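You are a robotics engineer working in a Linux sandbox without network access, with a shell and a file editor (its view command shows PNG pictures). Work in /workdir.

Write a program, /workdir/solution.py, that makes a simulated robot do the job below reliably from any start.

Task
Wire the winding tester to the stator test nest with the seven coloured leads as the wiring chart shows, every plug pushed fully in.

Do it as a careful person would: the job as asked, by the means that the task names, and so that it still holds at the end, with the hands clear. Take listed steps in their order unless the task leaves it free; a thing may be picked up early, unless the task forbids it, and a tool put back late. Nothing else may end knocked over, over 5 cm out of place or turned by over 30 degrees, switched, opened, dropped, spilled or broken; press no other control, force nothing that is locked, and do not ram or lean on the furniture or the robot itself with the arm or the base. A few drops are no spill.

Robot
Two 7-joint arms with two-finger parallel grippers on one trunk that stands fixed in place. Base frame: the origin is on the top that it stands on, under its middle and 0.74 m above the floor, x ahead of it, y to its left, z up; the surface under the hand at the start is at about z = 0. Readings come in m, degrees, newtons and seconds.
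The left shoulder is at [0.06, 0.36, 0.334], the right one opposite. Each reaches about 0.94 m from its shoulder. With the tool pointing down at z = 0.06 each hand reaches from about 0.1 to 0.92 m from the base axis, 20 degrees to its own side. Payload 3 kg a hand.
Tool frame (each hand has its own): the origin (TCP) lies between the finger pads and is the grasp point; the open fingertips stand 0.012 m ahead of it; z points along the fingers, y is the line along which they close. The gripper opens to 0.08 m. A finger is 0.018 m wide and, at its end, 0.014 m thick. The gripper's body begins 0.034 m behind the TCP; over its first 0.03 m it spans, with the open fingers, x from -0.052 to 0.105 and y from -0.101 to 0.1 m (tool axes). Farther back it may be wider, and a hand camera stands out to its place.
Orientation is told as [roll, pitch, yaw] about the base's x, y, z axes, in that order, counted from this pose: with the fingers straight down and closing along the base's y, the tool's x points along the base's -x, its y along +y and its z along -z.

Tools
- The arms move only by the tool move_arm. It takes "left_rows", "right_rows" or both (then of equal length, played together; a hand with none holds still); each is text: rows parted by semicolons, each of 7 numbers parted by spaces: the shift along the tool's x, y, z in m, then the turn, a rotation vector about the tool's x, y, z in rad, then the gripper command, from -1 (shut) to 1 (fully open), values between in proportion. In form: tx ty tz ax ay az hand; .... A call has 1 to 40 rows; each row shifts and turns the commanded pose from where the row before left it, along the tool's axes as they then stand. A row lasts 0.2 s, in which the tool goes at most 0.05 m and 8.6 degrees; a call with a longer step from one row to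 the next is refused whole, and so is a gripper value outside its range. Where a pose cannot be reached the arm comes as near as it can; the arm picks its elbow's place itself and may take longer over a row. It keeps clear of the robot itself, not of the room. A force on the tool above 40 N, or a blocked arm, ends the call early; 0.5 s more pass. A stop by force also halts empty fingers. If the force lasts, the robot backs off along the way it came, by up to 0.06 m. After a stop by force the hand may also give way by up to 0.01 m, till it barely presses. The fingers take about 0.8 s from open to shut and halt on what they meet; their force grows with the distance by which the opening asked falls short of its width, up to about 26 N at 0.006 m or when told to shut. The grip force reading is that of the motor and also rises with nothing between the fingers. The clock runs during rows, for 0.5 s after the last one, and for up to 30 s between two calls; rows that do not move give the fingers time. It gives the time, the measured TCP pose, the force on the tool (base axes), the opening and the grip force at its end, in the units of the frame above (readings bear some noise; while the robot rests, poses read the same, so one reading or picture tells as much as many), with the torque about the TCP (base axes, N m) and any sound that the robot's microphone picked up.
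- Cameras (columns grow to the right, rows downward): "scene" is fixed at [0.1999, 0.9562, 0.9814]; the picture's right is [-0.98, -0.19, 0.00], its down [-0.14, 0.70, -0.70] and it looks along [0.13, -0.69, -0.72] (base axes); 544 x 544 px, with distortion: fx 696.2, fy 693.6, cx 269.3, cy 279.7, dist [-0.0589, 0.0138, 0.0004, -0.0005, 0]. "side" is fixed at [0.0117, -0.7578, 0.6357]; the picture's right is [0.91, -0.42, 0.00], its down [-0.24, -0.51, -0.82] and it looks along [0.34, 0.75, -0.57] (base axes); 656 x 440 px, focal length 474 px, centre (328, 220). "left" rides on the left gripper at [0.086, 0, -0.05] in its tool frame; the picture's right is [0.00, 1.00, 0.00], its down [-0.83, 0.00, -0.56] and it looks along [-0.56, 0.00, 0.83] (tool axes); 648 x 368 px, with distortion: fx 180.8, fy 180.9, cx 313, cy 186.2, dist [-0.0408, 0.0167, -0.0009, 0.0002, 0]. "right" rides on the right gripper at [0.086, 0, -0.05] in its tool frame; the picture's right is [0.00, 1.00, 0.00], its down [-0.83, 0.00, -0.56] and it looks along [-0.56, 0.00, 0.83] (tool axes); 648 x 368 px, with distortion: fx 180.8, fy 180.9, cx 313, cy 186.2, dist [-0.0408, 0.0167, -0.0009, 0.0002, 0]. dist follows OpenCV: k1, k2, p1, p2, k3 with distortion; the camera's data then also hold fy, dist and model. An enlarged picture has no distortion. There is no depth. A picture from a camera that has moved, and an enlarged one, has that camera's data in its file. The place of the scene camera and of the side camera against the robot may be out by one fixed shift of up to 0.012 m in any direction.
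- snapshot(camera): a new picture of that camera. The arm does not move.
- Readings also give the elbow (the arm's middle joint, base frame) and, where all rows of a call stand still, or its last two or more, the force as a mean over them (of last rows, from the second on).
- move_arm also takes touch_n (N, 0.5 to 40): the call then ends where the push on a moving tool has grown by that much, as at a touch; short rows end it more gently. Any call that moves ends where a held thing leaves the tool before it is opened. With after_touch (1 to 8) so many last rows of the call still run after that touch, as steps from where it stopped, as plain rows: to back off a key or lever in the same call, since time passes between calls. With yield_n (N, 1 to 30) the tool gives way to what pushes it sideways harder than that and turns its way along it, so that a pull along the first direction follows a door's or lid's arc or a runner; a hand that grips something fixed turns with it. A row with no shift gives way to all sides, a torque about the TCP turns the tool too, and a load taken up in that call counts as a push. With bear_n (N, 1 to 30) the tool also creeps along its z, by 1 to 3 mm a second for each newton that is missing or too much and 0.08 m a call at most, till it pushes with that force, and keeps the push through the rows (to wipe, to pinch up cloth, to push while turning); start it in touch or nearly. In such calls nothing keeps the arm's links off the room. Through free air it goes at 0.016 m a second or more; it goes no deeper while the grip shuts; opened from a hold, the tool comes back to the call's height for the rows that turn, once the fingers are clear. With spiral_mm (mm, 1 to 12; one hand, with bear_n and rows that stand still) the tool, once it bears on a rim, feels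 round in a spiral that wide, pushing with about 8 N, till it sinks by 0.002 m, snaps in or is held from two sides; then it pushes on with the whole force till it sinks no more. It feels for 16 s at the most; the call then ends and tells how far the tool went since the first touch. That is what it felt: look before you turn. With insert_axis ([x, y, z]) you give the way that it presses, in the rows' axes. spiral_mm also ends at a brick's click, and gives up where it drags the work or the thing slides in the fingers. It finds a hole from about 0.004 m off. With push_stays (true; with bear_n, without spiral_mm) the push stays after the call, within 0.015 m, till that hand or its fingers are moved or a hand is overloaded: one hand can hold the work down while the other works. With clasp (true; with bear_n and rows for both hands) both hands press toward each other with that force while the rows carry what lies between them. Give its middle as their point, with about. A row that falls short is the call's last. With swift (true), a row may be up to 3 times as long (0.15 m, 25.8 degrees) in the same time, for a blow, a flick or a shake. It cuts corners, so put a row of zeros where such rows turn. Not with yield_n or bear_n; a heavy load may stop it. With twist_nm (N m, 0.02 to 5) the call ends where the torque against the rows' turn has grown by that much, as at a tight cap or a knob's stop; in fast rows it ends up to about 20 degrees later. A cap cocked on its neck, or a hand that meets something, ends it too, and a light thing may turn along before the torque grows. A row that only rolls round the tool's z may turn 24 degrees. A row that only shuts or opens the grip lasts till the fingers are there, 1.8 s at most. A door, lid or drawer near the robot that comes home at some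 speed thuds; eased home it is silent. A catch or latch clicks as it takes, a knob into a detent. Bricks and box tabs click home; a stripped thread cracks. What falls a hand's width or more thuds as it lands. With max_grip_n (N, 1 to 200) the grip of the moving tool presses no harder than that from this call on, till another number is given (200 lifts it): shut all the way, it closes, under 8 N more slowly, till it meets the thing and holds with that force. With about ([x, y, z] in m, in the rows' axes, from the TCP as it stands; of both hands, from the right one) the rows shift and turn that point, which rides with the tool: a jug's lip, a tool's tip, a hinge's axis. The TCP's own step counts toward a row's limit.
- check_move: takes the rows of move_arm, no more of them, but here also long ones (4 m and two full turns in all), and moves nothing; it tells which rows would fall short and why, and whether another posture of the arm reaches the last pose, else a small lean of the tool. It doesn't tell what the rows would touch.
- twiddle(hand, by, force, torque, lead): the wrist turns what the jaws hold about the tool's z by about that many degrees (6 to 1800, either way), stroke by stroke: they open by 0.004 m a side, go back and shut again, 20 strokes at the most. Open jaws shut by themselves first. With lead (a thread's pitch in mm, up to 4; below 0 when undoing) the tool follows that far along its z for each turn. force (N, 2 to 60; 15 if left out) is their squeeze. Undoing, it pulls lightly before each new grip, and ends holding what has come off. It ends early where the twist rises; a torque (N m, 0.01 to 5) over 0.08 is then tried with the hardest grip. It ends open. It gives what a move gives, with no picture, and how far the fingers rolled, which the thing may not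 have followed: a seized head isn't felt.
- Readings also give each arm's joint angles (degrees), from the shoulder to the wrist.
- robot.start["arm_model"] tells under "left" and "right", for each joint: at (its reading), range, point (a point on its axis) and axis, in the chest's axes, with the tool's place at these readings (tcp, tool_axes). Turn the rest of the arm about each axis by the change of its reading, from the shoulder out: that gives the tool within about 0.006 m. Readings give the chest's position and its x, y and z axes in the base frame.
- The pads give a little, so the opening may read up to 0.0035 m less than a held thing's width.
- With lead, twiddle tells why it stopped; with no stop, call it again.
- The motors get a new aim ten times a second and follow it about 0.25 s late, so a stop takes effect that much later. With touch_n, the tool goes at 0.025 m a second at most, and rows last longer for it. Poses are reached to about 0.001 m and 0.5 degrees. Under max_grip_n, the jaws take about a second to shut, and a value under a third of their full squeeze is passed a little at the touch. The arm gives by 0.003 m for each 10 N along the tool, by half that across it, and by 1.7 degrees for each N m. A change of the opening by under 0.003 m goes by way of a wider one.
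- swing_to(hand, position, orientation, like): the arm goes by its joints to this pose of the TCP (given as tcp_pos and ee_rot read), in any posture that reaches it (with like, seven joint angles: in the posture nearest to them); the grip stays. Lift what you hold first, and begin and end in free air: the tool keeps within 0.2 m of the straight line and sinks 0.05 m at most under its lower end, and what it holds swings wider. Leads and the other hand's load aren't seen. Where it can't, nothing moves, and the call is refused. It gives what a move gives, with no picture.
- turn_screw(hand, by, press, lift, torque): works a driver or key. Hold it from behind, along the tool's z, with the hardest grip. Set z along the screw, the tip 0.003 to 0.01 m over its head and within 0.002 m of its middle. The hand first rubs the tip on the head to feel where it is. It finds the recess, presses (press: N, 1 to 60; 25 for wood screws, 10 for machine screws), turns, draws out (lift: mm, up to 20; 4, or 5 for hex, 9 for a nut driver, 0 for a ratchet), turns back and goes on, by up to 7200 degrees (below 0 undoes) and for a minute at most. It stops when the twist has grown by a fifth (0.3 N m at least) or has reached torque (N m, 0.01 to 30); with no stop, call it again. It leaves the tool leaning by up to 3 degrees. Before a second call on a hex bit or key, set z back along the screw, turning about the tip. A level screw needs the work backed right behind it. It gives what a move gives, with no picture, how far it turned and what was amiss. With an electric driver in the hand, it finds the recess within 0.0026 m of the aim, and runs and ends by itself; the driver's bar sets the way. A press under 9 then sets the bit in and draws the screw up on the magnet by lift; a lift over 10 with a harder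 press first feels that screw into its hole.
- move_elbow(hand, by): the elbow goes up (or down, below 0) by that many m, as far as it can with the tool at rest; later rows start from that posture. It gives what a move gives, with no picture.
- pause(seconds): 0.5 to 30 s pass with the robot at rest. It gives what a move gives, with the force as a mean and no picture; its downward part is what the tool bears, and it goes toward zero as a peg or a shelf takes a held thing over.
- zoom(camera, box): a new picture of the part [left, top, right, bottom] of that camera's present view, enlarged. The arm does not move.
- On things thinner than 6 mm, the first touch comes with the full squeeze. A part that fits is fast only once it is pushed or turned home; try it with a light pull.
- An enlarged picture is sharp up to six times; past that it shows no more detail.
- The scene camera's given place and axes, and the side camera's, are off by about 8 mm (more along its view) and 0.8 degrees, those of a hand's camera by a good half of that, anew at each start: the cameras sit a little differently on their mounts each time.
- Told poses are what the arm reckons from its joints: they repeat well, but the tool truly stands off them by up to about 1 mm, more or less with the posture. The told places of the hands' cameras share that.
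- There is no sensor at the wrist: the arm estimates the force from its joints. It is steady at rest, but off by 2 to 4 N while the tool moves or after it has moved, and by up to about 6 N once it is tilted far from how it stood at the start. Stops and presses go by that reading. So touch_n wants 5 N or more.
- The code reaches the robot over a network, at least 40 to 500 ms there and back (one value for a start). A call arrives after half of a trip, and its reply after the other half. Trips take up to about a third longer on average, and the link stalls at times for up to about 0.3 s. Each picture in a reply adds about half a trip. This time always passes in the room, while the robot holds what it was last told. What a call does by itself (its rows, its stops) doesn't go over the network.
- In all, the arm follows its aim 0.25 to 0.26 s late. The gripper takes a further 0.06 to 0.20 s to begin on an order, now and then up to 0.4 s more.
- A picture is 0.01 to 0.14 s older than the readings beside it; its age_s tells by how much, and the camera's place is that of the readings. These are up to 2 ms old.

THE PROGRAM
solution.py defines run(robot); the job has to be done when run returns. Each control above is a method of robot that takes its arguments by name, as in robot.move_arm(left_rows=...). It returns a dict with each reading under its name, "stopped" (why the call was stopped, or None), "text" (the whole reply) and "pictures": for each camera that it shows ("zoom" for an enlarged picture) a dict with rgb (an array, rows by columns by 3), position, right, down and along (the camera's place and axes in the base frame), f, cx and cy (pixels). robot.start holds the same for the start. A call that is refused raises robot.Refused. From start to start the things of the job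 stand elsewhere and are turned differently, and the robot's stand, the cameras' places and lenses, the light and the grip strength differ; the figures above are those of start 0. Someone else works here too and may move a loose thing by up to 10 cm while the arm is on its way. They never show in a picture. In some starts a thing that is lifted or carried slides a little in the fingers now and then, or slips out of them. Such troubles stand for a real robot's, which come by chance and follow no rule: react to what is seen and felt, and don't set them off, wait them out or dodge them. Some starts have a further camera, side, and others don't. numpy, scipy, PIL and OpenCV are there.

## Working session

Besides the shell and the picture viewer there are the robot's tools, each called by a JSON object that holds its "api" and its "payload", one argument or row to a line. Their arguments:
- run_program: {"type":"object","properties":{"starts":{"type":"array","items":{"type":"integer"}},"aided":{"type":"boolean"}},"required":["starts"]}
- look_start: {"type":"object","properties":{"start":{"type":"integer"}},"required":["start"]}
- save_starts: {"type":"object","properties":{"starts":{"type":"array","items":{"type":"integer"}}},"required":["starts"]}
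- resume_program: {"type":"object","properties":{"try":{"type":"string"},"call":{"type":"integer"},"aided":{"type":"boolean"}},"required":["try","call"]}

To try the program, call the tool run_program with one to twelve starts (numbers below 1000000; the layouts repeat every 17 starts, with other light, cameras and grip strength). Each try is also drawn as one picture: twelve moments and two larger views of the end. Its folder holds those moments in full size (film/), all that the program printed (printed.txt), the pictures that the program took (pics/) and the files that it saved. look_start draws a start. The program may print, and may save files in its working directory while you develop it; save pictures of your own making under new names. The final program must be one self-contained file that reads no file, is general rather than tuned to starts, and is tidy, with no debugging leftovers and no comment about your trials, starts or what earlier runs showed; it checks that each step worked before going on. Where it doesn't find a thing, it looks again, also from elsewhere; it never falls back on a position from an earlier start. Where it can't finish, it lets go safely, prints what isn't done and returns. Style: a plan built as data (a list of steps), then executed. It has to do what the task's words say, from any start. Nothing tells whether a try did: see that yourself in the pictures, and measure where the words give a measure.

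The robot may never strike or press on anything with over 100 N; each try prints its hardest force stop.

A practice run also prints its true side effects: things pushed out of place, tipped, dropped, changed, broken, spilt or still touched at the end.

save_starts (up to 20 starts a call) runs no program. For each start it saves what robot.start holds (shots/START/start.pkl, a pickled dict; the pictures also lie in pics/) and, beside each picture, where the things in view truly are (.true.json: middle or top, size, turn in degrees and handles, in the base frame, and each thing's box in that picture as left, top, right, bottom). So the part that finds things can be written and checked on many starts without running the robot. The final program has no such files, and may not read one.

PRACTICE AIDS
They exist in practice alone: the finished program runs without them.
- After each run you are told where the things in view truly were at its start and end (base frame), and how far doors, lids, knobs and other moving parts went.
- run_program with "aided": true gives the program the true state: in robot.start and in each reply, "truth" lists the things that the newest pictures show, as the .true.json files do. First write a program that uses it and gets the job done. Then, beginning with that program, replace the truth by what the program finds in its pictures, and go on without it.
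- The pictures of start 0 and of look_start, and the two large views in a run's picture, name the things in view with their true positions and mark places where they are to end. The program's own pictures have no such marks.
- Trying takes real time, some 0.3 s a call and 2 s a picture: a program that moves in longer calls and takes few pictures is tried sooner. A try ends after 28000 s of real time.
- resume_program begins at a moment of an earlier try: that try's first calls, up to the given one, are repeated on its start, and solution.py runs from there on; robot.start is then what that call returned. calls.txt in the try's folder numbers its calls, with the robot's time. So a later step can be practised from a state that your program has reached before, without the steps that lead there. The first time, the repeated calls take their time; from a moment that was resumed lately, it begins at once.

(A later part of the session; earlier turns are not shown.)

View /workdir/pics/m.png

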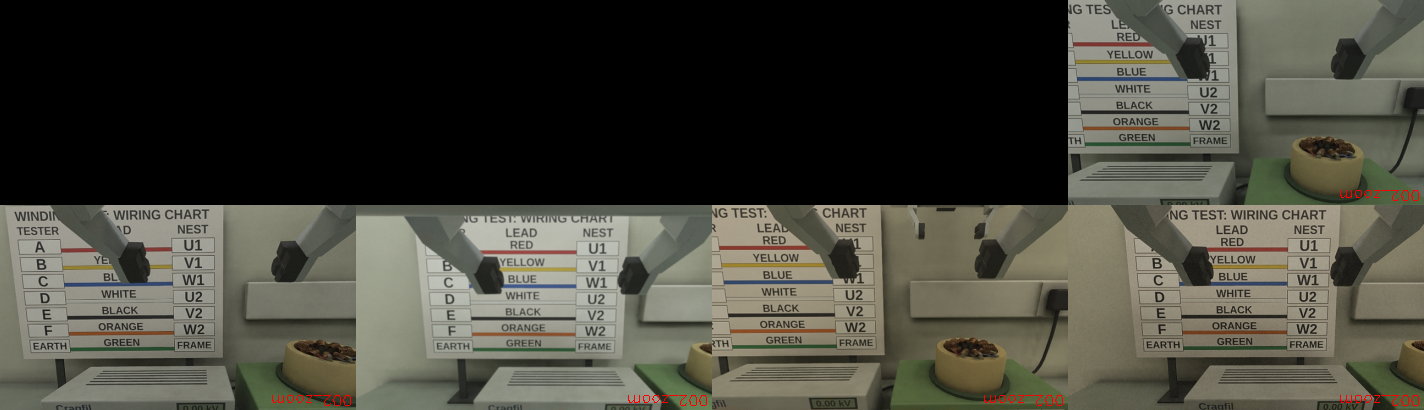

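{"api": "run_program", "payload": {
  "starts": [39,45,29,31,15,33,18,23,43,34,36,56]
}}

```text
start 39: the program crashed; ended at 2712 s after 1379 calls; force stops 4, the hardest at 57 N; side effects: orange test lead b is still touched; picture: runs/019_start39/film.png
truly, at the start (base frame, m): white test lead middle [0.18, -0.281, 0.003]; white plug middle [0.221, -0.016, 0.006], turned -52.0 degrees; red test lead middle [0.175, -0.06, 0.003]; red plug middle [0.115, 0.202, 0.006], turned 79.0 degrees; red plug middle [0.24, -0.323, 0.006], turned 130.0 degrees; green test lead middle [0.378, -0.314, 0.003]; green plug middle [0.413, -0.046, 0.006], turned 101.0 degrees; green plug middle [0.346, -0.582, 0.006], turned 4.0 degrees; black test lead middle [0.26, -0.16, 0.003]; black plug middle [0.211, 0.106, 0.006], turned -167.0 degrees; black plug middle [0.307, -0.426, 0.006], turned 48.0 degrees; yellow test lead middle [0.35, -0.101, 0.003]; yellow plug middle [0.29, 0.163, 0.006], turned -173.0 degrees; yellow plug middle [0.427, -0.359, 0.006], turned -167.0 degrees; orange test lead middle [0.361, -0.108, 0.004]; orange plug middle [0.351, 0.155, 0.007], turned -162.0 degrees
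truly, at the end (base frame, m): white test lead middle [0.372, -0.247, 0.037]; white plug middle [0.433, -0.06, 0.045], turned -89.0 degrees; red test lead middle [0.306, -0.094, 0.024]; red plug middle [0.433, 0.036, 0.045], turned -90.0 degrees; red plug middle [0.433, -0.244, 0.045], turned -90.0 degrees; green test lead middle [0.307, -0.244, 0.024]; green plug middle [0.419, -0.17, 0.007], turned -90.0 degrees; green plug middle [0.431, -0.34, 0.045], turned 99.0 degrees; black test lead middle [0.348, -0.247, 0.035]; black plug middle [0.433, -0.092, 0.045], turned -90.0 degrees; black plug middle [0.433, -0.436, 0.045], turned -90.0 degrees; yellow test lead middle [0.323, -0.098, 0.021]; yellow plug middle [0.433, 0.004, 0.045], turned -58.0 degrees; yellow plug middle [0.433, -0.276, 0.045], turned -91.0 degrees; orange test lead middle [0.335, -0.215, 0.039]; orange plug middle [0.432, -0.372, 0.045], turned 91.0 degrees
Traceback (most recent call last):
  File "solution.py", line 1425, in run
    troubles = execute(job, plan)
  File "solution.py", line 1405, in execute
    step(job, *details)
    ~~~~^^^^^^^^^^^^^^^
  File "solution.py", line 1188, in connect
    self.plug_in(end)
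    ~~~~~~~~~~~~^^^^^
  File "solution.py", line 1296, in plug_in
    if not self.insert(ready.moved(STANDOFF * room.panels[box].inward)):
           ~~~~~~~~~~~^^^^^^^^^^^^^^^^^^^^^^^^^^^^^^^^^^^^^^^^^^^^^^^^^
  File "solution.py", line 1323, in insert
    log("spiral", hand.pose.at - seat.at, hand.reply["stopped"][:20], hand.reply.get("heard"))  #dbg
                                          ~~~~~~~~~~~~~~~~~~~~~^^^^^
TypeError: 'NoneType' object is not subscriptable

start 45: the program ran to its end; ended at 1514 s after 693 calls; force stops 0; side effects: none; picture: runs/019_start45/film.png
truly, at the start (base frame, m): white test lead middle [0.17, -0.069, 0.003]; white plug middle [0.165, 0.201, 0.006], turned 177.0 degrees; white plug middle [0.182, -0.337, 0.006], turned -177.0 degrees; red test lead middle [0.213, 0.054, 0.002]; red plug middle [0.244, 0.322, 0.006], turned 93.0 degrees; red plug middle [0.174, -0.213, 0.007], turned 84.0 degrees; green test lead middle [0.39, -0.22, 0.003]; green plug middle [0.434, 0.045, 0.007], turned -105.0 degrees; green plug middle [0.376, -0.485, 0.006], turned 96.0 degrees; black test lead middle [0.286, -0.067, 0.003]; black plug middle [0.292, 0.203, 0.006], turned -179.0 degrees; black plug middle [0.287, -0.336, 0.006], turned -164.0 degrees; yellow test lead middle [0.411, -0.058, 0.003]; yellow plug middle [0.422, 0.207, 0.006], turned 152.0 degrees; yellow plug middle [0.423, -0.327, 0.006], turned 155.0 degrees; orange test lead middle [0.32, 0.006, 0.004]
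truly, at the end (base frame, m): white test lead middle [0.32, -0.129, 0.03]; white plug middle [0.433, 0.04, 0.045], turned -70.0 degrees; white plug middle [0.433, -0.304, 0.045], turned -53.0 degrees; red test lead middle [0.306, -0.004, 0.02]; red plug middle [0.433, 0.136, 0.045], turned 8.0 degrees; red plug middle [0.433, -0.144, 0.045], turned -100.0 degrees; green test lead middle [0.311, -0.146, 0.019]; green plug middle [0.433, -0.056, 0.045], turned -27.0 degrees; green plug middle [0.433, -0.24, 0.045], turned -91.0 degrees; black test lead middle [0.326, -0.142, 0.025]; black plug middle [0.433, 0.008, 0.045], turned 91.0 degrees; black plug middle [0.433, -0.336, 0.045], turned 139.0 degrees; yellow test lead middle [0.33, -0.076, 0.02]; yellow plug middle [0.433, 0.104, 0.045], turned -90.0 degrees; yellow plug middle [0.433, -0.176, 0.045], turned -90.0 degrees; orange test lead middle [0.324, -0.158, 0.019]
All seven leads are in, every plug fully.

start 29: the program ran to its end; ended at 1123 s after 577 calls; force stops 0; side effects: none; picture: runs/019_start29/film.png
truly, at the start (base frame, m): white test lead middle [0.205, -0.092, 0.003]; white plug middle [0.196, 0.177, 0.006], turned -180.0 degrees; white plug middle [0.214, -0.361, 0.006], turned -7.0 degrees; red test lead middle [0.204, 0.089, 0.003]; red plug middle [0.23, 0.357, 0.006], turned 1.0 degrees; red plug middle [0.177, -0.179, 0.006], turned -172.0 degrees; green test lead middle [0.274, -0.013, 0.005]; green plug middle [0.264, 0.25, 0.006], turned 16.0 degrees; green plug middle [0.235, -0.277, 0.006], turned 179.0 degrees; black test lead middle [0.306, 0.113, 0.003]; black plug middle [0.324, 0.382, 0.006], turned 168.0 degrees; black plug middle [0.289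, -0.157, 0.006], turned 21.0 degrees; yellow test lead middle [0.252, -0.007, 0.003]; yellow plug middle [0.205, 0.259, 0.007], turned -78.0 degrees; yellow plug middle [0.296, -0.274, 0.006], turned 176.0 degrees; orange test lead middle [0.362, 0.09, 0.003]
truly, at the end (base frame, m): white test lead middle [0.319, -0.023, 0.025]; white plug middle [0.433, 0.14, 0.045], turned -90.0 degrees; white plug middle [0.433, -0.204, 0.045], turned -81.0 degrees; red test lead middle [0.307, 0.098, 0.021]; red plug middle [0.433, 0.236, 0.045], turned 94.0 degrees; red plug middle [0.433, -0.044, 0.045], turned -111.0 degrees; green test lead middle [0.316, -0.008, 0.021]; green plug middle [0.433, 0.044, 0.045], turned -15.0 degrees; green plug middle [0.433, -0.14, 0.045], turned -90.0 degrees; black test lead middle [0.334, -0.044, 0.02]; black plug middle [0.433, 0.108, 0.045], turned 90.0 degrees; black plug middle [0.433, -0.236, 0.045], turned -97.0 degrees; yellow test lead middle [0.319, 0.041, 0.024]; yellow plug middle [0.433, 0.204, 0.045], turned 90.0 degrees; yellow plug middle [0.433, -0.076, 0.045], turned 95.0 degrees; orange test lead middle [0.326, -0.008, 0.018]
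All seven leads are in, every plug fully.

start 31: the program ran to its end; ended at 1182 s after 600 calls; force stops 0; side effects: none; picture: runs/019_start31/film.png
truly, at the start (base frame, m): white test lead middle [0.205, -0.02, 0.003]; white plug middle [0.17, 0.248, 0.006], turned 179.0 degrees; white plug middle [0.236, -0.288, 0.006], turned 62.0 degrees; red test lead middle [0.207, 0.123, 0.003]; red plug middle [0.224, 0.391, 0.006], turned -1.0 degrees; red plug middle [0.147, -0.136, 0.006], turned 162.0 degrees; green test lead middle [0.273, 0.005, 0.003]; green plug middle [0.271, 0.275, 0.006], turned 176.0 degrees; green plug middle [0.276, -0.265, 0.006], turned 167.0 degrees; black test lead middle [0.315, 0.154, 0.003]; black plug middle [0.326, 0.424, 0.006], turned 171.0 degrees; black plug middle [0.305, -0.116, 0.006], turned 131.0 degrees; yellow test lead middle [0.387, -0.066, 0.004]; yellow plug middle [0.378, 0.201, 0.007], turned 11.0 degrees; yellow plug middle [0.386, -0.334, 0.006], turned -170.0 degrees; orange test lead middle [0.348, 0.071, 0.003]
truly, at the end (base frame, m): white test lead middle [0.319, 0.02, 0.028]; white plug middle [0.433, 0.19, 0.045], turned -43.0 degrees; white plug middle [0.433, -0.154, 0.045], turned -86.0 degrees; red test lead middle [0.306, 0.145, 0.021]; red plug middle [0.433, 0.286, 0.045], turned 90.0 degrees; red plug middle [0.433, 0.006, 0.045], turned -138.0 degrees; green test lead middle [0.298, -0.006, 0.02]; green plug middle [0.433, 0.094, 0.045], turned -90.0 degrees; green plug middle [0.433, -0.09, 0.045], turned -175.0 degrees; black test lead middle [0.322, -0.02, 0.023]; black plug middle [0.433, 0.157, 0.045], turned 91.0 degrees; black plug middle [0.433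, -0.186, 0.045], turned 91.0 degrees; yellow test lead middle [0.319, 0.088, 0.02]; yellow plug middle [0.433, 0.254, 0.045], turned -7.0 degrees; yellow plug middle [0.433, -0.027, 0.045], turned 92.0 degrees; orange test lead middle [0.317, 0.012, 0.017]
All seven leads are in, every plug fully.

start 15: the program ran to its end; ended at 1263 s after 721 calls; force stops 0; side effects: none; picture: runs/019_start15/film.png
truly, at the start (base frame, m): white test lead middle [0.171, -0.148, 0.003]; white plug middle [0.186, 0.12, 0.006], turned 176.0 degrees; white plug middle [0.164, -0.418, 0.006], turned 42.0 degrees; red test lead middle [0.192, -0.011, 0.003]; red plug middle [0.226, 0.257, 0.006], turned 149.0 degrees; red plug middle [0.156, -0.278, 0.006], turned -37.0 degrees; green test lead middle [0.247, -0.09, 0.003]; green plug middle [0.262, 0.179, 0.006], turned 172.0 degrees; green plug middle [0.232, -0.36, 0.006], turned 163.0 degrees; black test lead middle [0.298, -0.08, 0.003]; black plug middle [0.302, 0.19, 0.006], turned 172.0 degrees; black plug middle [0.295, -0.349, 0.006], turned 109.0 degrees; yellow test lead middle [0.404, -0.039, 0.003]; yellow plug middle [0.4, 0.23, 0.006], turned 176.0 degrees; yellow plug middle [0.41, -0.31, 0.006], turned 174.0 degrees; orange test lead middle [0.353, -0.048, 0.003]
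truly, at the end (base frame, m): white test lead middle [0.319, -0.131, 0.027]; white plug middle [0.433, 0.04, 0.045], turned -51.0 degrees; white plug middle [0.433, -0.304, 0.045], turned 114.0 degrees; red test lead middle [0.307, -0.001, 0.02]; red plug middle [0.433, 0.136, 0.045], turned -5.0 degrees; red plug middle [0.433, -0.144, 0.045], turned -74.0 degrees; green test lead middle [0.3, -0.143, 0.019]; green plug middle [0.433, -0.056, 0.045], turned -67.0 degrees; green plug middle [0.433, -0.24, 0.045], turned -91.0 degrees; black test lead middle [0.33, -0.144, 0.018]; black plug middle [0.433, 0.008, 0.045], turned 90.0 degrees; black plug middle [0.433, -0.336, 0.045], turned -177.0 degrees; yellow test lead middle [0.318, -0.051, 0.018]; yellow plug middle [0.433, 0.104, 0.045], turned -58.0 degrees; yellow plug middle [0.433, -0.176, 0.045], turned -90.0 degrees; orange test lead middle [0.304, -0.165, 0.017]
All seven leads are in, every plug fully.

start 33: the program ran to its end; ended at 1426 s after 654 calls; force stops 0; side effects: none; picture: runs/019_start33/film.png
truly, at the start (base frame, m): white test lead middle [0.145, -0.039, 0.003]; white plug middle [0.123, 0.23, 0.006], turned 178.0 degrees; white plug middle [0.168, -0.308, 0.006], turned 140.0 degrees; red test lead middle [0.237, -0.097, 0.003]; red plug middle [0.243, 0.173, 0.006], turned 38.0 degrees; red plug middle [0.231, -0.367, 0.006], turned 138.0 degrees; green test lead middle [0.273, -0.13, 0.003]; green plug middle [0.274, 0.14, 0.006], turned 177.0 degrees; green plug middle [0.274, -0.4, 0.006], turned 171.0 degrees; black test lead middle [0.386, 0.051, 0.003]; black plug middle [0.386, 0.321, 0.006], turned -178.0 degrees; black plug middle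 [0.42, -0.211, 0.007], turned -62.0 degrees; yellow test lead middle [0.327, -0.172, 0.003]; yellow plug middle [0.33, 0.098, 0.006], turned 172.0 degrees; yellow plug middle [0.324, -0.442, 0.006], turned 164.0 degrees; orange test lead middle [0.346, -0.077, 0.003]
truly, at the end (base frame, m): white test lead middle [0.319, -0.131, 0.028]; white plug middle [0.433, 0.04, 0.045], turned -59.0 degrees; white plug middle [0.433, -0.304, 0.045], turned -33.0 degrees; red test lead middle [0.306, -0.003, 0.02]; red plug middle [0.433, 0.136, 0.045], turned 81.0 degrees; red plug middle [0.433, -0.144, 0.045], turned -93.0 degrees; green test lead middle [0.301, -0.14, 0.021]; green plug middle [0.433, -0.056, 0.045], turned -82.0 degrees; green plug middle [0.433, -0.24, 0.045], turned -90.0 degrees; black test lead middle [0.327, -0.146, 0.024]; black plug middle [0.433, 0.008, 0.045], turned -90.0 degrees; black plug middle [0.433, -0.336, 0.045], turned -89.0 degrees; yellow test lead middle [0.32, -0.067, 0.022]; yellow plug middle [0.433, 0.104, 0.045], turned -89.0 degrees; yellow plug middle [0.433, -0.176, 0.045], turned -102.0 degrees; orange test lead middle [0.327, -0.138, 0.021]
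All seven leads are in, every plug fully.

start 18: the program ran to its end; ended at 1041 s after 603 calls; force stops 3, the hardest at 40 N; side effects: none; picture: runs/019_start18/film.png
truly, at the start (base frame, m): white test lead middle [0.167, 0.065, 0.003]; white plug middle [0.192, 0.334, 0.006], turned 168.0 degrees; white plug middle [0.143, -0.204, 0.006], turned 130.0 degrees; red test lead middle [0.254, 0.06, 0.003]; red plug middle [0.254, 0.33, 0.006], turned 39.0 degrees; red plug middle [0.253, -0.21, 0.006], turned 139.0 degrees; green test lead middle [0.265, -0.04, 0.003]; green plug middle [0.266, 0.23, 0.006], turned 176.0 degrees; green plug middle [0.266, -0.31, 0.006], turned 166.0 degrees; black test lead middle [0.296, 0.095, 0.003]; black plug middle [0.301, 0.366, 0.006], turned 173.0 degrees; black plug middle [0.292, -0.174, 0.006], turned 132.0 degrees; yellow test lead middle [0.424, -0.045, 0.003]; yellow plug middle [0.419, 0.224, 0.006], turned 177.0 degrees; yellow plug middle [0.43, -0.315, 0.006], turned 175.0 degrees; orange test lead middle [0.376, 0.121, 0.003]
truly, at the end (base frame, m): white test lead middle [0.319, -0.032, 0.026]; white plug middle [0.433, 0.14, 0.045], turned 88.0 degrees; white plug middle [0.433, -0.204, 0.045], turned -96.0 degrees; red test lead middle [0.306, 0.093, 0.02]; red plug middle [0.433, 0.236, 0.045], turned -112.0 degrees; red plug middle [0.433, -0.044, 0.045], turned -120.0 degrees; green test lead middle [0.305, -0.051, 0.019]; green plug middle [0.433, 0.044, 0.045], turned -76.0 degrees; green plug middle [0.433, -0.14, 0.045], turned -90.0 degrees; black test lead middle [0.329, -0.045, 0.022]; black plug middle [0.433, 0.108, 0.045], turned -90.0 degrees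; black plug middle [0.433, -0.236, 0.045], turned -90.0 degrees; yellow test lead middle [0.321, 0.033, 0.018]; yellow plug middle [0.433, 0.203, 0.045], turned -89.0 degrees; yellow plug middle [0.433, -0.076, 0.045], turned -115.0 degrees; orange test lead middle [0.314, -0.05, 0.016]
All seven leads are in, every plug fully.

start 23: the program ran to its end; ended at 1173 s after 667 calls; force stops 0; side effects: none; picture: runs/019_start23/film.png
truly, at the start (base frame, m): white test lead middle [0.24, -0.115, 0.003]; white plug middle [0.179, 0.148, 0.006], turned 169.0 degrees; white plug middle [0.301, -0.378, 0.006], turned 171.0 degrees; red test lead middle [0.259, 0.109, 0.003]; red plug middle [0.273, 0.378, 0.006], turned 45.0 degrees; red plug middle [0.212, -0.153, 0.007], turned -116.0 degrees; green test lead middle [0.399, -0.118, 0.004]; green plug middle [0.439, 0.149, 0.007], turned -160.0 degrees; green plug middle [0.365, -0.386, 0.006], turned 14.0 degrees; black test lead middle [0.419, 0.077, 0.003]; black plug middle [0.416, 0.347, 0.006], turned 163.0 degrees; black plug middle [0.421, -0.193, 0.007], turned -100.0 degrees; yellow test lead middle [0.279, 0.002, 0.003]; yellow plug middle [0.217, 0.261, 0.007], turned -141.0 degrees; yellow plug middle [0.3, -0.267, 0.006], turned 89.0 degrees; orange test lead middle [0.359, 0.079, 0.003]
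truly, at the end (base frame, m): white test lead middle [0.319, -0.033, 0.025]; white plug middle [0.433, 0.14, 0.045], turned 42.0 degrees; white plug middle [0.433, -0.204, 0.045], turned -131.0 degrees; red test lead middle [0.307, 0.096, 0.019]; red plug middle [0.433, 0.236, 0.045], turned 89.0 degrees; red plug middle [0.433, -0.044, 0.045], turned 99.0 degrees; green test lead middle [0.336, -0.039, 0.02]; green plug middle [0.433, 0.044, 0.045], turned 90.0 degrees; green plug middle [0.433, -0.14, 0.045], turned -90.0 degrees; black test lead middle [0.324, -0.071, 0.019]; black plug middle [0.433, 0.108, 0.045], turned 90.0 degrees; black plug middle [0.433, -0.236, 0.045], turned 90.0 degrees; yellow test lead middle [0.312, 0.048, 0.019]; yellow plug middle [0.433, 0.204, 0.045], turned -90.0 degrees; yellow plug middle [0.433, -0.076, 0.045], turned -153.0 degrees; orange test lead middle [0.312, -0.046, 0.018]
All seven leads are in, every plug fully.

start 43: the program ran to its end; ended at 1366 s after 777 calls; force stops 0; side effects: none; picture: runs/019_start43/film.png
truly, at the start (base frame, m): white test lead middle [0.224, -0.166, 0.003]; white plug middle [0.208, 0.103, 0.006], turned 163.0 degrees; white plug middle [0.237, -0.436, 0.006], turned 153.0 degrees; red test lead middle [0.204, -0.066, 0.003]; red plug middle [0.173, 0.202, 0.006], turned 17.0 degrees; red plug middle [0.239, -0.334, 0.007], turned -80.0 degrees; green test lead middle [0.284, -0.147, 0.003]; green plug middle [0.272, 0.123, 0.006], turned 167.0 degrees; green plug middle [0.298, -0.417, 0.006], turned 110.0 degrees; black test lead middle [0.31, -0.053, 0.003]; black plug middle [0.32, 0.216, 0.006], turned 171.0 degrees; black plug middle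 [0.313, -0.322, 0.006], turned 165.0 degrees; yellow test lead middle [0.344, -0.145, 0.003]; yellow plug middle [0.333, 0.124, 0.006], turned 179.0 degrees; yellow plug middle [0.356, -0.415, 0.006], turned 176.0 degrees; orange test lead middle [0.416, -0.158, 0.003]
truly, at the end (base frame, m): white test lead middle [0.326, -0.12, 0.028]; white plug middle [0.433, 0.04, 0.045], turned -95.0 degrees; white plug middle [0.433, -0.304, 0.045], turned -90.0 degrees; red test lead middle [0.307, -0.003, 0.02]; red plug middle [0.433, 0.136, 0.045], turned 41.0 degrees; red plug middle [0.433, -0.144, 0.045], turned -84.0 degrees; green test lead middle [0.305, -0.134, 0.019]; green plug middle [0.433, -0.056, 0.045], turned -69.0 degrees; green plug middle [0.433, -0.24, 0.045], turned -90.0 degrees; black test lead middle [0.332, -0.15, 0.023]; black plug middle [0.433, 0.008, 0.045], turned 90.0 degrees; black plug middle [0.433, -0.336, 0.045], turned -90.0 degrees; yellow test lead middle [0.323, -0.068, 0.022]; yellow plug middle [0.433, 0.104, 0.045], turned 91.0 degrees; yellow plug middle [0.433, -0.176, 0.045], turned 90.0 degrees; orange test lead middle [0.307, -0.137, 0.015]
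All seven leads are in, every plug fully.

start 34: the program ran to its end; ended at 1065 s after 554 calls; force stops 0; side effects: none; picture: runs/019_start34/film.png
truly, at the start (base frame, m): white test lead middle [0.135, 0.035, 0.003]; white plug middle [0.187, 0.3, 0.006], turned 160.0 degrees; white plug middle [0.083, -0.23, 0.006], turned 108.0 degrees; red test lead middle [0.212, -0.038, 0.003]; red plug middle [0.243, 0.228, 0.006], turned -159.0 degrees; red plug middle [0.19, -0.307, 0.006], turned -21.0 degrees; green test lead middle [0.241, -0.123, 0.003]; green plug middle [0.163, 0.133, 0.006], turned -156.0 degrees; green plug middle [0.291, -0.386, 0.006], turned 18.0 degrees; black test lead middle [0.306, 0.008, 0.003]; black plug middle [0.305, 0.278, 0.006], turned 173.0 degrees; black plug middle [0.308, -0.262, 0.006], turned 84.0 degrees; yellow test lead middle [0.329, -0.08, 0.003]; yellow plug middle [0.327, 0.19, 0.006], turned 8.0 degrees; yellow plug middle [0.33, -0.35, 0.006], turned 166.0 degrees; orange test lead middle [0.386, 0.091, 0.003]
truly, at the end (base frame, m): white test lead middle [0.317, -0.09, 0.027]; white plug middle [0.433, 0.09, 0.045], turned -89.0 degrees; white plug middle [0.433, -0.254, 0.045], turned -90.0 degrees; red test lead middle [0.306, 0.049, 0.021]; red plug middle [0.433, 0.186, 0.045], turned -91.0 degrees; red plug middle [0.433, -0.094, 0.045], turned -162.0 degrees; green test lead middle [0.303, -0.083, 0.019]; green plug middle [0.433, -0.006, 0.045], turned -74.0 degrees; green plug middle [0.433, -0.19, 0.045], turned -81.0 degrees; black test lead middle [0.33, -0.091, 0.019]; black plug middle [0.433, 0.058, 0.045], turned 49.0 degrees; black plug middle [0.433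, -0.286, 0.045], turned -90.0 degrees; yellow test lead middle [0.317, -0.01, 0.022]; yellow plug middle [0.433, 0.154, 0.045], turned 90.0 degrees; yellow plug middle [0.433, -0.126, 0.045], turned 91.0 degrees; orange test lead middle [0.312, -0.086, 0.02]
All seven leads are in, every plug fully.

start 36: the program ran to its end; ended at 1395 s after 714 calls; force stops 0; side effects: none; picture: runs/019_start36/film.png
truly, at the start (base frame, m): white test lead middle [0.198, -0.063, 0.003]; white plug middle [0.186, 0.207, 0.006], turned 175.0 degrees; white plug middle [0.211, -0.332, 0.006], turned 138.0 degrees; red test lead middle [0.241, -0.042, 0.003]; red plug middle [0.238, 0.228, 0.006], turned 40.0 degrees; red plug middle [0.243, -0.312, 0.006], turned 140.0 degrees; green test lead middle [0.264, -0.139, 0.003]; green plug middle [0.268, 0.131, 0.006], turned 175.0 degrees; green plug middle [0.261, -0.409, 0.006], turned 166.0 degrees; black test lead middle [0.297, -0.052, 0.003]; black plug middle [0.292, 0.218, 0.006], turned 175.0 degrees; black plug middle [0.303, -0.322, 0.006], turned 135.0 degrees; yellow test lead middle [0.33, -0.13, 0.003]; yellow plug middle [0.33, 0.14, 0.006], turned 178.0 degrees; yellow plug middle [0.33, -0.4, 0.006], turned 177.0 degrees; orange test lead middle [0.407, -0.011, 0.003]
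truly, at the end (base frame, m): white test lead middle [0.318, -0.128, 0.029]; white plug middle [0.433, 0.04, 0.045], turned -50.0 degrees; white plug middle [0.433, -0.304, 0.045], turned 81.0 degrees; red test lead middle [0.31, -0.021, 0.022]; red plug middle [0.433, 0.136, 0.045], turned 59.0 degrees; red plug middle [0.433, -0.144, 0.045], turned -88.0 degrees; green test lead middle [0.336, -0.124, 0.04]; green plug middle [0.433, -0.056, 0.045], turned 3.0 degrees; green plug middle [0.433, -0.24, 0.045], turned -90.0 degrees; black test lead middle [0.333, -0.14, 0.022]; black plug middle [0.433, 0.008, 0.045], turned -5.0 degrees; black plug middle [0.433, -0.336, 0.045], turned -90.0 degrees; yellow test lead middle [0.323, -0.063, 0.016]; yellow plug middle [0.433, 0.104, 0.045], turned 93.0 degrees; yellow plug middle [0.433, -0.176, 0.045], turned -151.0 degrees; orange test lead middle [0.316, -0.126, 0.016]
All seven leads are in, every plug fully.

start 56: the program ran to its end; ended at 2451 s after 1297 calls; force stops 1, the hardest at 40 N; side effects: none; picture: runs/019_start56/film.png
truly, at the start (base frame, m): white test lead middle [0.18, -0.281, 0.003]; white plug middle [0.221, -0.016, 0.006], turned -52.0 degrees; white plug middle [0.18, -0.55, 0.006], turned 180.0 degrees; red test lead middle [0.175, -0.06, 0.003]; red plug middle [0.115, 0.203, 0.006], turned 79.0 degrees; red plug middle [0.24, -0.323, 0.006], turned 130.0 degrees; green test lead middle [0.378, -0.314, 0.003]; green plug middle [0.413, -0.046, 0.006], turned 101.0 degrees; green plug middle [0.346, -0.582, 0.006], turned 4.0 degrees; black test lead middle [0.26, -0.16, 0.003]; black plug middle [0.211, 0.106, 0.006], turned -167.0 degrees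; black plug middle [0.307, -0.425, 0.006], turned 48.0 degrees; yellow test lead middle [0.35, -0.101, 0.003]; yellow plug middle [0.29, 0.163, 0.006], turned -173.0 degrees; yellow plug middle [0.427, -0.359, 0.006], turned -167.0 degrees; orange test lead middle [0.362, -0.108, 0.004]
truly, at the end (base frame, m): white test lead middle [0.375, -0.265, 0.043]; white plug middle [0.433, -0.061, 0.045], turned 92.0 degrees; white plug middle [0.433, -0.404, 0.045], turned -89.0 degrees; red test lead middle [0.308, -0.101, 0.024]; red plug middle [0.433, 0.036, 0.045], turned 89.0 degrees; red plug middle [0.433, -0.244, 0.045], turned 91.0 degrees; green test lead middle [0.309, -0.229, 0.019]; green plug middle [0.433, -0.156, 0.045], turned 72.0 degrees; green plug middle [0.433, -0.34, 0.045], turned 89.0 degrees; black test lead middle [0.326, -0.257, 0.027]; black plug middle [0.433, -0.092, 0.045], turned -90.0 degrees; black plug middle [0.433, -0.435, 0.045], turned -92.0 degrees; yellow test lead middle [0.312, -0.127, 0.028]; yellow plug middle [0.433, 0.004, 0.045], turned 91.0 degrees; yellow plug middle [0.433, -0.276, 0.045], turned 90.0 degrees; orange test lead middle [0.318, -0.219, 0.016]
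All seven leads are in, every plug fully.
```

```bash
cd /workdir; cp solution.py keep/v019.py; rm -rf keep/src019; cp -r src keep/src019; ls; ls runs | tail -30; wc -l src/*.py solution.py; cat dev/build.sh dev/show.sh
```

```text
__pycache__
dev
keep
pics
runs
shots
solution.py
src
start0
012_start10
013_start5
014_start10
015_start5
016_start10
017_start10
018_start12
018_start17
018_start19
018_start20
018_start21
018_start22
018_start24
018_start25
018_start26
018_start27
018_start28
018_start30
019_start15
019_start18
019_start23
019_start29
019_start31
019_start33
019_start34
019_start36
019_start39
019_start43
019_start45
019_start56
   231 src/a_head.py
   170 src/b_hand.py
   107 src/c_room.py
   211 src/d_map.py
   712 src/f_job.py
  1479 solution.py
  2910 total
#!/bin/bash
# build.sh [final]
cd /workdir
if [ "$1" = final ]; then cat src/*.py | grep -v '#dbg$' > solution.py; else cat src/*.py dev/dbg.py > solution.py; fi
python3 -m py_compile solution.py && wc -l solution.py
#!/bin/bash
# show.sh RUNDIR [from] [to]
grep -v '^lies\|^swung\|^inspect' /workdir/runs/$1/log.txt | sed -E "s/[][']//g; s/stopped in row [0-9]+ \([a-z]+ hand\): //; s/\(the readings are.*//; s/, / /g; s/(^|[^0-9])0\.([0-9])/\1.\2/g" | cut -c1-${W:-190} | sed -n "${2:-1},${3:-400}p"
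```

```bash
cd /workdir; cat src/a_head.py src/b_hand.py
```

```text
"""Wire the winding tester to the stator test nest with the seven coloured leads."""
from contextlib import suppress
from dataclasses import dataclass, replace
from itertools import islice, product

import cv2
import numpy as np
from scipy import ndimage
from scipy.optimize import least_squares
from scipy.spatial.transform import Rotation

# The wiring chart (lead, tester socket, nest socket) and the socket labels from left to right.
CHART = [
    ("red", "A", "U1"),
    ("yellow", "B", "V1"),
    ("blue", "C", "W1"),
    ("white", "D", "U2"),
    ("black", "E", "V2"),
    ("orange", "F", "W2"),
    ("green", "EARTH", "FRAME"),
]
LABELS = {
    "tester": ["A", "B", "C", "D", "E", "F", "EARTH"],
    "nest": ["U1", "V1", "W1", "FRAME", "W2", "U2", "V2"],
}
COLOURS = [row[0] for row in CHART]

# Sizes of the things, in metres.
SOCKET_PITCH, SOCKET_HEIGHT, COLLAR_RADIUS = 0.032, 0.045, 0.0088
BOX_HALF_WIDTH, BOX_HEIGHT = 0.125, {"tester": 0.100, "nest": 0.086}
PLUG_RADIUS, PIN_LENGTH, BODY_LENGTH, PLUG_LENGTH, CABLE_LENGTH = 0.0065, 0.014, 0.032, 0.046, 0.48
LEAD_LENGTH = CABLE_LENGTH + 2 * PLUG_LENGTH

UP, LEVEL = np.array([0.0, 0.0, 1.0]), np.array([1.0, 1.0, 0.0])


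class Trouble(Exception):
    """A step did not work out."""


def label(colour, box):
    """The label of the socket that the chart gives a lead on a box."""
    return CHART[COLOURS.index(colour)][1 if box == "tester" else 2]


def heading(yaw):
    """The level unit vector at a yaw in degrees."""
    return np.stack([np.cos(np.radians(yaw)), np.sin(np.radians(yaw)), np.zeros_like(yaw, float)], -1)


def bearing(vector):
    """The yaw in degrees of a vector."""
    return np.degrees(np.arctan2(vector[..., 1], vector[..., 0]))


def wrap(angle):
    return (angle + 180.0) % 360.0 - 180.0


def ramp(value, low, high):
    """0 at `low`, rising evenly to 1 at `high`."""
    return np.clip((value - low) / (high - low), 0, 1)


def turn(roll, pitch, yaw):
    return Rotation.from_euler("xyz", [roll, pitch, yaw], degrees=True).as_matrix()


# ---------------------------------------------------------------- cameras

class View:
    """An enlarged hand-camera picture; `mount` is that camera's shift and turn on its mount."""

    def __init__(self, picture, mount, tool, opening):
        self.picture, self.tool, self.opening = picture, tool, opening
        self.rgb = np.asarray(picture["rgb"], np.float32)
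        self.f = picture["f"]
        self.centre = np.array([picture["cx"], picture["cy"]]) - 0.5
        self.set_mount(mount)

    def set_mount(self, mount):
        told = np.array([self.picture[k] for k in ("right", "down", "along")], float).T
        self.axes = told @ Rotation.from_rotvec(mount[3:]).as_matrix()
        self.position = np.asarray(self.picture["position"], float) + told @ mount[:3]

    def project(self, points):
        local = (np.asarray(points) - self.position) @ self.axes
        return self.f * local[..., :2] / np.maximum(local[..., 2:], 1e-6) + self.centre

    def sees(self, points, margin=1.0):
        pixels = self.project(points)
        size = np.array(self.rgb.shape[1::-1]) - 1
        return np.all((pixels >= margin) & (pixels <= size - margin), axis=-1)

    def behind_hand(self, points):
        """Whether the camera's own fingers or palm may hide the points."""
        eye, ray = (self.position - self.tool.at) @ self.tool.axes, (points - self.position) @ self.tool.axes
        _, y, z = np.moveaxis(eye + ray * ((0.009 - eye[0]) / np.minimum(ray[..., :1], -1e-6)), -1, 0)
        aside = abs(y) - self.opening / 2
        return (z < -0.026) | ((z < 0.0145) & (aside > -0.002 - 0.1 * self.opening) & (aside < 0.018 - np.minimum(z, 0)))

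    def sample(self, points, image=None):
        """Picture values at a two-dimensional array of points in space."""
        pixels = np.clip(self.project(points), -9, 9999).astype(np.float32)
        return cv2.remap(self.rgb if image is None else image, pixels, None, cv2.INTER_LINEAR,
                         borderMode=cv2.BORDER_REPLICATE)


# ---------------------------------------------------------------- the two socket panels

# The mix of the colour channels in which a collar is darker than either panel.
COLLAR_CONTRAST = np.array([0, 1.4, -0.4], np.float32)


@dataclass
class Panel:
    """A row of seven sockets: the middle one's mouth and the yaw of the way in."""
    middle: np.ndarray
    yaw: float

    @property
    def inward(self):
        return heading(self.yaw)

    @property
    def left(self):
        return heading(self.yaw + 90)

    def socket(self, index):
        return self.middle + np.multiply.outer(3 - np.asarray(index), self.left) * SOCKET_PITCH


def find_rows(view):
    """Roughly place the two likeliest rows of seven dark collars in the picture, as (score, panel)."""
    step = 0.002
    xs, ys = np.arange(0.28, 0.64, step), np.arange(-0.65, 0.65, step)
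    grid = np.stack([*np.meshgrid(xs, ys, indexing="ij"), np.full((len(xs), len(ys)), SOCKET_HEIGHT)], -1)
    logs = np.log(cv2.GaussianBlur(view.rgb, (0, 0), 0.8) + 4) @ COLLAR_CONTRAST
    rays = [np.array([0, np.cos(a), np.sin(a)]) for a in np.radians([0, 45, 135, 180, 225, 270, 315])]
    rim = np.min([view.sample(grid + 0.012 * ray, logs) - view.sample(grid + 0.0058 * ray, logs) for ray in rays], 0)
    collar = ndimage.maximum_filter(np.tanh(np.maximum(rim / 0.25, -0.2)) * view.sees(grid), (3, 1))
    yaws, found = np.arange(-24.0, 24.1, 1.5), []
    rows = np.array([np.mean([np.roll(collar, np.rint(k * SOCKET_PITCH / step * heading(yaw + 90)[:2]).astype(int), (0, 1))
                              for k in range(-3, 4)], axis=0) for yaw in yaws])
    while len(found) < 2 and rows.max() > 0.25:
        best = np.unravel_index(rows.argmax(), rows.shape)
        found.append((rows[best], Panel(grid[best[1:]], yaws[best[0]])))
        rows[:, np.linalg.norm(grid - grid[best[1:]], axis=-1) < 0.21] = 0
    return found


def whole_rows(view):
    """The rows in the picture that show just seven collars, as (panel, sights)."""
    for _, panel in find_rows(view):
        pixels = dict(sight_sockets(view, panel, 0.012, range(-2, 9)))
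        firsts = [first for first in pixels if all(first + k in pixels for k in range(7))]
        if len(firsts) == 1:
            yield Panel(panel.socket(firsts[0] + 3), panel.yaw), [(k, pixels[firsts[0] + k]) for k in range(7)]


def greenness(view, panel):
    """How green the panel is between its collars."""
    return np.median(np.log(view.sample(panel.socket(np.arange(0.5, 6))[None]) + 4) @ [-0.5, 1, -0.5])


def find_collar(view, panel, guess, reach):
    """The middle of the collar within `reach` of `guess`, on the panel's plane, or None."""
    step = 0.0003
    half = int((COLLAR_RADIUS + reach + 0.002) / step)
    span = np.arange(-half, half + 1) * step
    grid = guess + span[None, :, None] * panel.left + span[:, None, None] * UP
    patch = cv2.GaussianBlur(np.log(view.sample(grid) + 4) @ COLLAR_CONTRAST, (0, 0), 1.5)
    gx, gy = (cv2.Sobel(patch, cv2.CV_32F, *d) / 8 * view.sees(grid, 3) for d in ((1, 0), (0, 1)))
    angles = np.linspace(0, 2 * np.pi, 48, endpoint=False)
    rays, radius, n = np.stack([np.cos(angles), np.sin(angles)], 1), COLLAR_RADIUS / step, int(reach / step)
    votes = np.zeros((2 * n + 1, 2 * n + 1))
    for (c, s), (u, v) in zip(rays, np.rint(rays * radius).astype(int) + half):
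        window = np.s_[v - n:v + n + 1, u - n:u + n + 1]
        votes += np.clip(gx[window] * c + gy[window] * s - abs(gy[window] * c - gx[window] * s), 0, 0.04)
    middle = np.array(np.unravel_index(votes.argmax(), votes.shape)[::-1]) + half - n
    offsets = np.arange(-5.5, 4.6, 0.25)
    at = middle + rays[:, None] * (radius + offsets)[:, None]
    slope = sum(ndimage.map_coordinates(g, [at[..., 1], at[..., 0]], order=1) * rays[:, k:k + 1]
                for k, g in enumerate((gx, gy)))
    weight = np.maximum(slope - 0.6 * slope.max(1, keepdims=True), 0) + 1e-9
    edge, strong = weight @ offsets / weight.sum(1), slope.max(1) > 0.014
    good, ring = strong & (abs(edge - np.median(edge)) < 2.5), np.c_[rays, np.ones(len(rays))]
    for _ in range(3):
        if good.sum() < 30:
            return None
        fit = np.linalg.lstsq(ring[good], edge[good], rcond=None)[0]
        good = strong & (abs(edge - ring @ fit) < 1.3)
    u, v = (middle + fit[:2] - half) * step
    return guess + u * panel.left + v * UP


def sight_sockets(view, panel, reach, indices=range(7)):
    """The sockets that show in the picture, as (index, pixel) pairs."""
    sights = []
    for index in indices:
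        if view.sees(panel.socket(index), 6):
            middle = find_collar(view, panel, panel.socket(index), reach)
            if middle is not None:
                sights.append((index, view.project(middle)))
    return sights


def adjust(sightings, panels):
    """Fit both panels and both camera mounts to (side, view, box, sights) records.

    Returns the panels, the mounts and the typical misfit in metres.
    """
    def unpack(x):
        fitted = {box: Panel(panels[box].middle * LEVEL + [x[k], x[k + 1], SOCKET_HEIGHT + x[6]],
                             panels[box].yaw + np.degrees(x[k + 2])) for box, k in (("tester", 0), ("nest", 3))}
        return fitted, {"left": x[7:13], "right": x[13:19]}

    def misfits(x):
        fitted, mounts = unpack(x)
        out = []
        for side, view, box, sights in sightings:
            view.set_mount(mounts[side])
            points = fitted[box].socket([index for index, _ in sights])
            depth = (points - view.position) @ view.axes[:, 2:]
            out.append(((view.project(points) - [pixel for _, pixel in sights]) * depth / view.f).ravel())
        return np.concatenate(out)

    spread = np.array([0.05, 0.05, 0.3] * 2 + [0.0005] + [0.003, 0.003, 0.006, 0.006, 0.006, 0.006] * 2)
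    x = least_squares(lambda x: np.r_[misfits(x) / 0.0007, x / spread], np.zeros(19), x_scale=spread,
                      loss="soft_l1", f_scale=1.5).x
    return *unpack(x), float(np.sqrt(np.mean(misfits(x) ** 2)))


# ---------------------------------------------------------------- arms

TOOL_DOWN = np.diag([-1.0, 1.0, -1.0])
SHOULDER = {"left": np.array([0.06, 0.36, 0.334]), "right": np.array([0.06, -0.36, 0.334])}
SIGN = {"left": 1, "right": -1}
OTHER = {"left": "right", "right": "left"}
FULL_OPENING = 0.08


@dataclass
class Pose:
    """A tool pose; a negative pitch points the fingers ahead, along the yaw."""
    at: np.ndarray
    yaw: float = 0.0
    pitch: float = 0.0
    roll: float = 0.0

    def __post_init__(self):
        self.at = np.array(self.at, float)

    @property
    def axes(self):
        return turn(self.roll, self.pitch, self.yaw) @ TOOL_DOWN

    def moved(self, shift):
        return replace(self, at=self.at + shift)

    def at_height(self, z):
        return replace(self, at=[self.at[0], self.at[1], z])

    def apart(self, other):
        """How far another pose is, a degree of yaw counting as 3 mm."""
        return max(np.linalg.norm(other.at - self.at), 0.003 * abs(wrap(other.yaw - self.yaw)))

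    def steps_to(self, goal, step, angle):
        """The poses on the straight way to the goal, at most `step` and `angle` apart."""
        angles = np.array([self.yaw, self.pitch, self.roll])
        swing = [goal.yaw, goal.pitch, goal.roll] - angles
        count = int(max(np.linalg.norm(goal.at - self.at) / step, np.linalg.norm(swing) / angle)) + 1
        return [Pose(self.at + share * (goal.at - self.at), *angles + share * swing)
                for share in np.arange(1, count + 1) / count]


class Hand:
    """One arm with its gripper and camera."""

    def __init__(self, robot, side):
        self.robot, self.side, self.sign = robot, side, SIGN[side]
        self.reply, self.camera = robot.start, robot.start["pictures"][side]
        self.mount = np.zeros(6)
        self.opening = FULL_OPENING
        tool = self.pose
        self.lens_axes = tool.axes.T @ np.array([self.camera[k] for k in ("right", "down", "along")], float).T
        self.lens_place = tool.axes.T @ (self.camera["position"] - tool.at)

    def read(self, name):
        return np.array(self.reply[f"{self.side}_{name}"], float)

    @property
    def pose(self):
        roll, pitch, yaw = self.read("ee_rot")
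        return self.unwound(Pose(self.read("tcp_pos"), yaw, pitch, roll))

    def wrist(self, pose):
        """The wrist's distance from the shoulder, and the yaw in the middle of the last joint's range."""
        wrist = pose.at - 0.207 * pose.axes[:, 2] - SHOULDER[self.side]
        return np.linalg.norm(wrist), bearing(wrist) - 45 * self.sign

    def unwound(self, pose):
        """The same pose, its yaw shifted by whole turns to lie within the last joint's range."""
        middle = self.wrist(pose)[1]
        return replace(pose, yaw=middle + wrap(pose.yaw - middle))

    def strain(self, pose):
        """0 for a pose in the middle of the arm's range, 1 and more for one at its ends."""
        distance, middle = self.wrist(pose)
        return max((0.42 - distance) / 0.14, (distance - 0.66) / 0.115, (abs(wrap(pose.yaw - middle)) - 100) / 52, 0)

    def steps(self, path, step, angle):
        """The first pose of the path and the poses on its way through the others."""
        poses = [self.unwound(path[0])]
        for goal in path[1:]:
            poses += poses[-1].steps_to(self.unwound(goal), step, angle)
        return poses

    def rows(self, path, step, angle):
        """The rows that take the tool from where it is along the path."""
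        poses, grip = self.steps([self.pose, *path], step, angle), 2 * self.opening / FULL_OPENING - 1
        rows = [[*now.axes.T @ (then.at - now.at), *Rotation.from_matrix(now.axes.T @ then.axes).as_rotvec(), grip]
                for now, then in zip(poses, poses[1:])]
        return [" ".join(f"{value:.6f}" for value in row) for row in rows]

    def can(self, *path):
        """Whether the arm can follow the path, as far as its joints and the robot's own body go."""
        try:
            reply = self.robot.check_move(**{f"{self.side}_rows": ";".join(self.rows(path, 0.2, 40))})
        except self.robot.Refused:
            return False
        if "fall short" in reply["text"]: log("cannot", reply["text"][:150], path[-1])  #dbg
        return "fall short" not in reply["text"]

    def play(self, rows, **options):
        """Run the rows; returns why the arm stopped early, or None."""
        for first in range(0, len(rows), 40):
            self.reply = self.robot.move_arm(**{f"{self.side}_rows": ";".join(rows[first:first + 40])}, **options)
            if "limit" in str(self.reply["stopped"]): log("LIMIT", callers(), self.pose, self.read("ft_force"))  #dbg
            if self.reply["stopped"]:
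                return self.reply["stopped"]
        return None

    def move(self, *path, step=0.045, angle=7.5, **options):
        """Follow the path as far as it goes."""
        return self.play(self.rows(path, step, angle), **options)

    def go(self, *path, **options):
        """Follow the path to its end; after a light tug, or where the elbow is in the way, try twice more."""
        for tries_left in (2, 1, 0):
            start, stopped = self.pose, self.move(*path, **options)
            if not stopped and self.pose.apart(path[-1]) < 0.012:
                return
            log("short", tries_left, self.pose, path[-1], self.read("joint angles"), self.read("elbow"), self.read("ft_force"), str(stopped)[-60:])  #dbg
            if not tries_left or stopped and "as much as was asked" not in stopped:
                raise Trouble(f"the {self.side} arm stopped: {stopped or 'out of reach'}")
            if not stopped:
                self.reply = self.robot.move_elbow(hand=self.side, by=0.2)
                log("elbow", self.read("joint angles"), self.read("elbow"))  #dbg
            legs = [min(map(self.pose.apart, self.steps(leg, 0.01, 3))) for leg in zip((start, *path), path)]
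            path = path[np.argmin(legs):]

    def swing(self, goal):
        """To a pose in free air by the joints, which brings the elbow up and untwists the wrist."""
        middle = self.wrist(goal)[1] + 45 * self.sign
        like = [-middle, 0, 0, 130, 0, 50 + goal.pitch, self.unwound(goal).yaw - middle]
        try:
            self.reply = self.robot.swing_to(hand=self.side, position=list(goal.at), like=like,
                                             orientation=[goal.roll, goal.pitch, goal.yaw])
        except self.robot.Refused:
            log("swing refused")  #dbg
            self.go(goal)
        if np.linalg.norm(self.pose.at - goal.at) > 0.012:
            raise Trouble(f"the {self.side} arm stopped: {self.reply['stopped']}")

    def grip(self, opening):
        self.opening = opening
        self.move(self.pose)
        return float(self.read("width"))

    def release_pressing(self, shift, opening):
        """Open while pressing on by `shift`, so that the fingers cannot draw the thing back."""
        goal = self.pose.moved(shift)
        rows = self.rows([goal, goal, goal], 0.0015, 5)
        self.opening = opening
        if self.play(rows + self.rows([self.pose], 1, 5)):
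            self.grip(opening)

    def look(self, target, zoom):
        """An enlarged picture with the target as near its middle as the camera's field allows."""
        pose, camera = self.pose, self.camera
        ray = (pose.axes.T @ (target - pose.at) - self.lens_place) @ self.lens_axes
        ray = ray[:2] / max(ray[2], 1e-3)
        size = np.array(camera["rgb"].shape[1::-1])
        half = size / zoom / 2
        middle = np.clip(camera["f"] * ray + [camera["cx"], camera["cy"]], half, size - half)
        box = [int(round(value)) for value in (*(middle - half), *(middle + half))]
        reply = self.robot.zoom(camera=self.side, box=box)
        self.truth = reply.get("truth", [])  #dbg
        log_look(self, target)  #dbg
        return View(reply["pictures"]["zoom"], self.mount, pose, float(self.read("width")))
```

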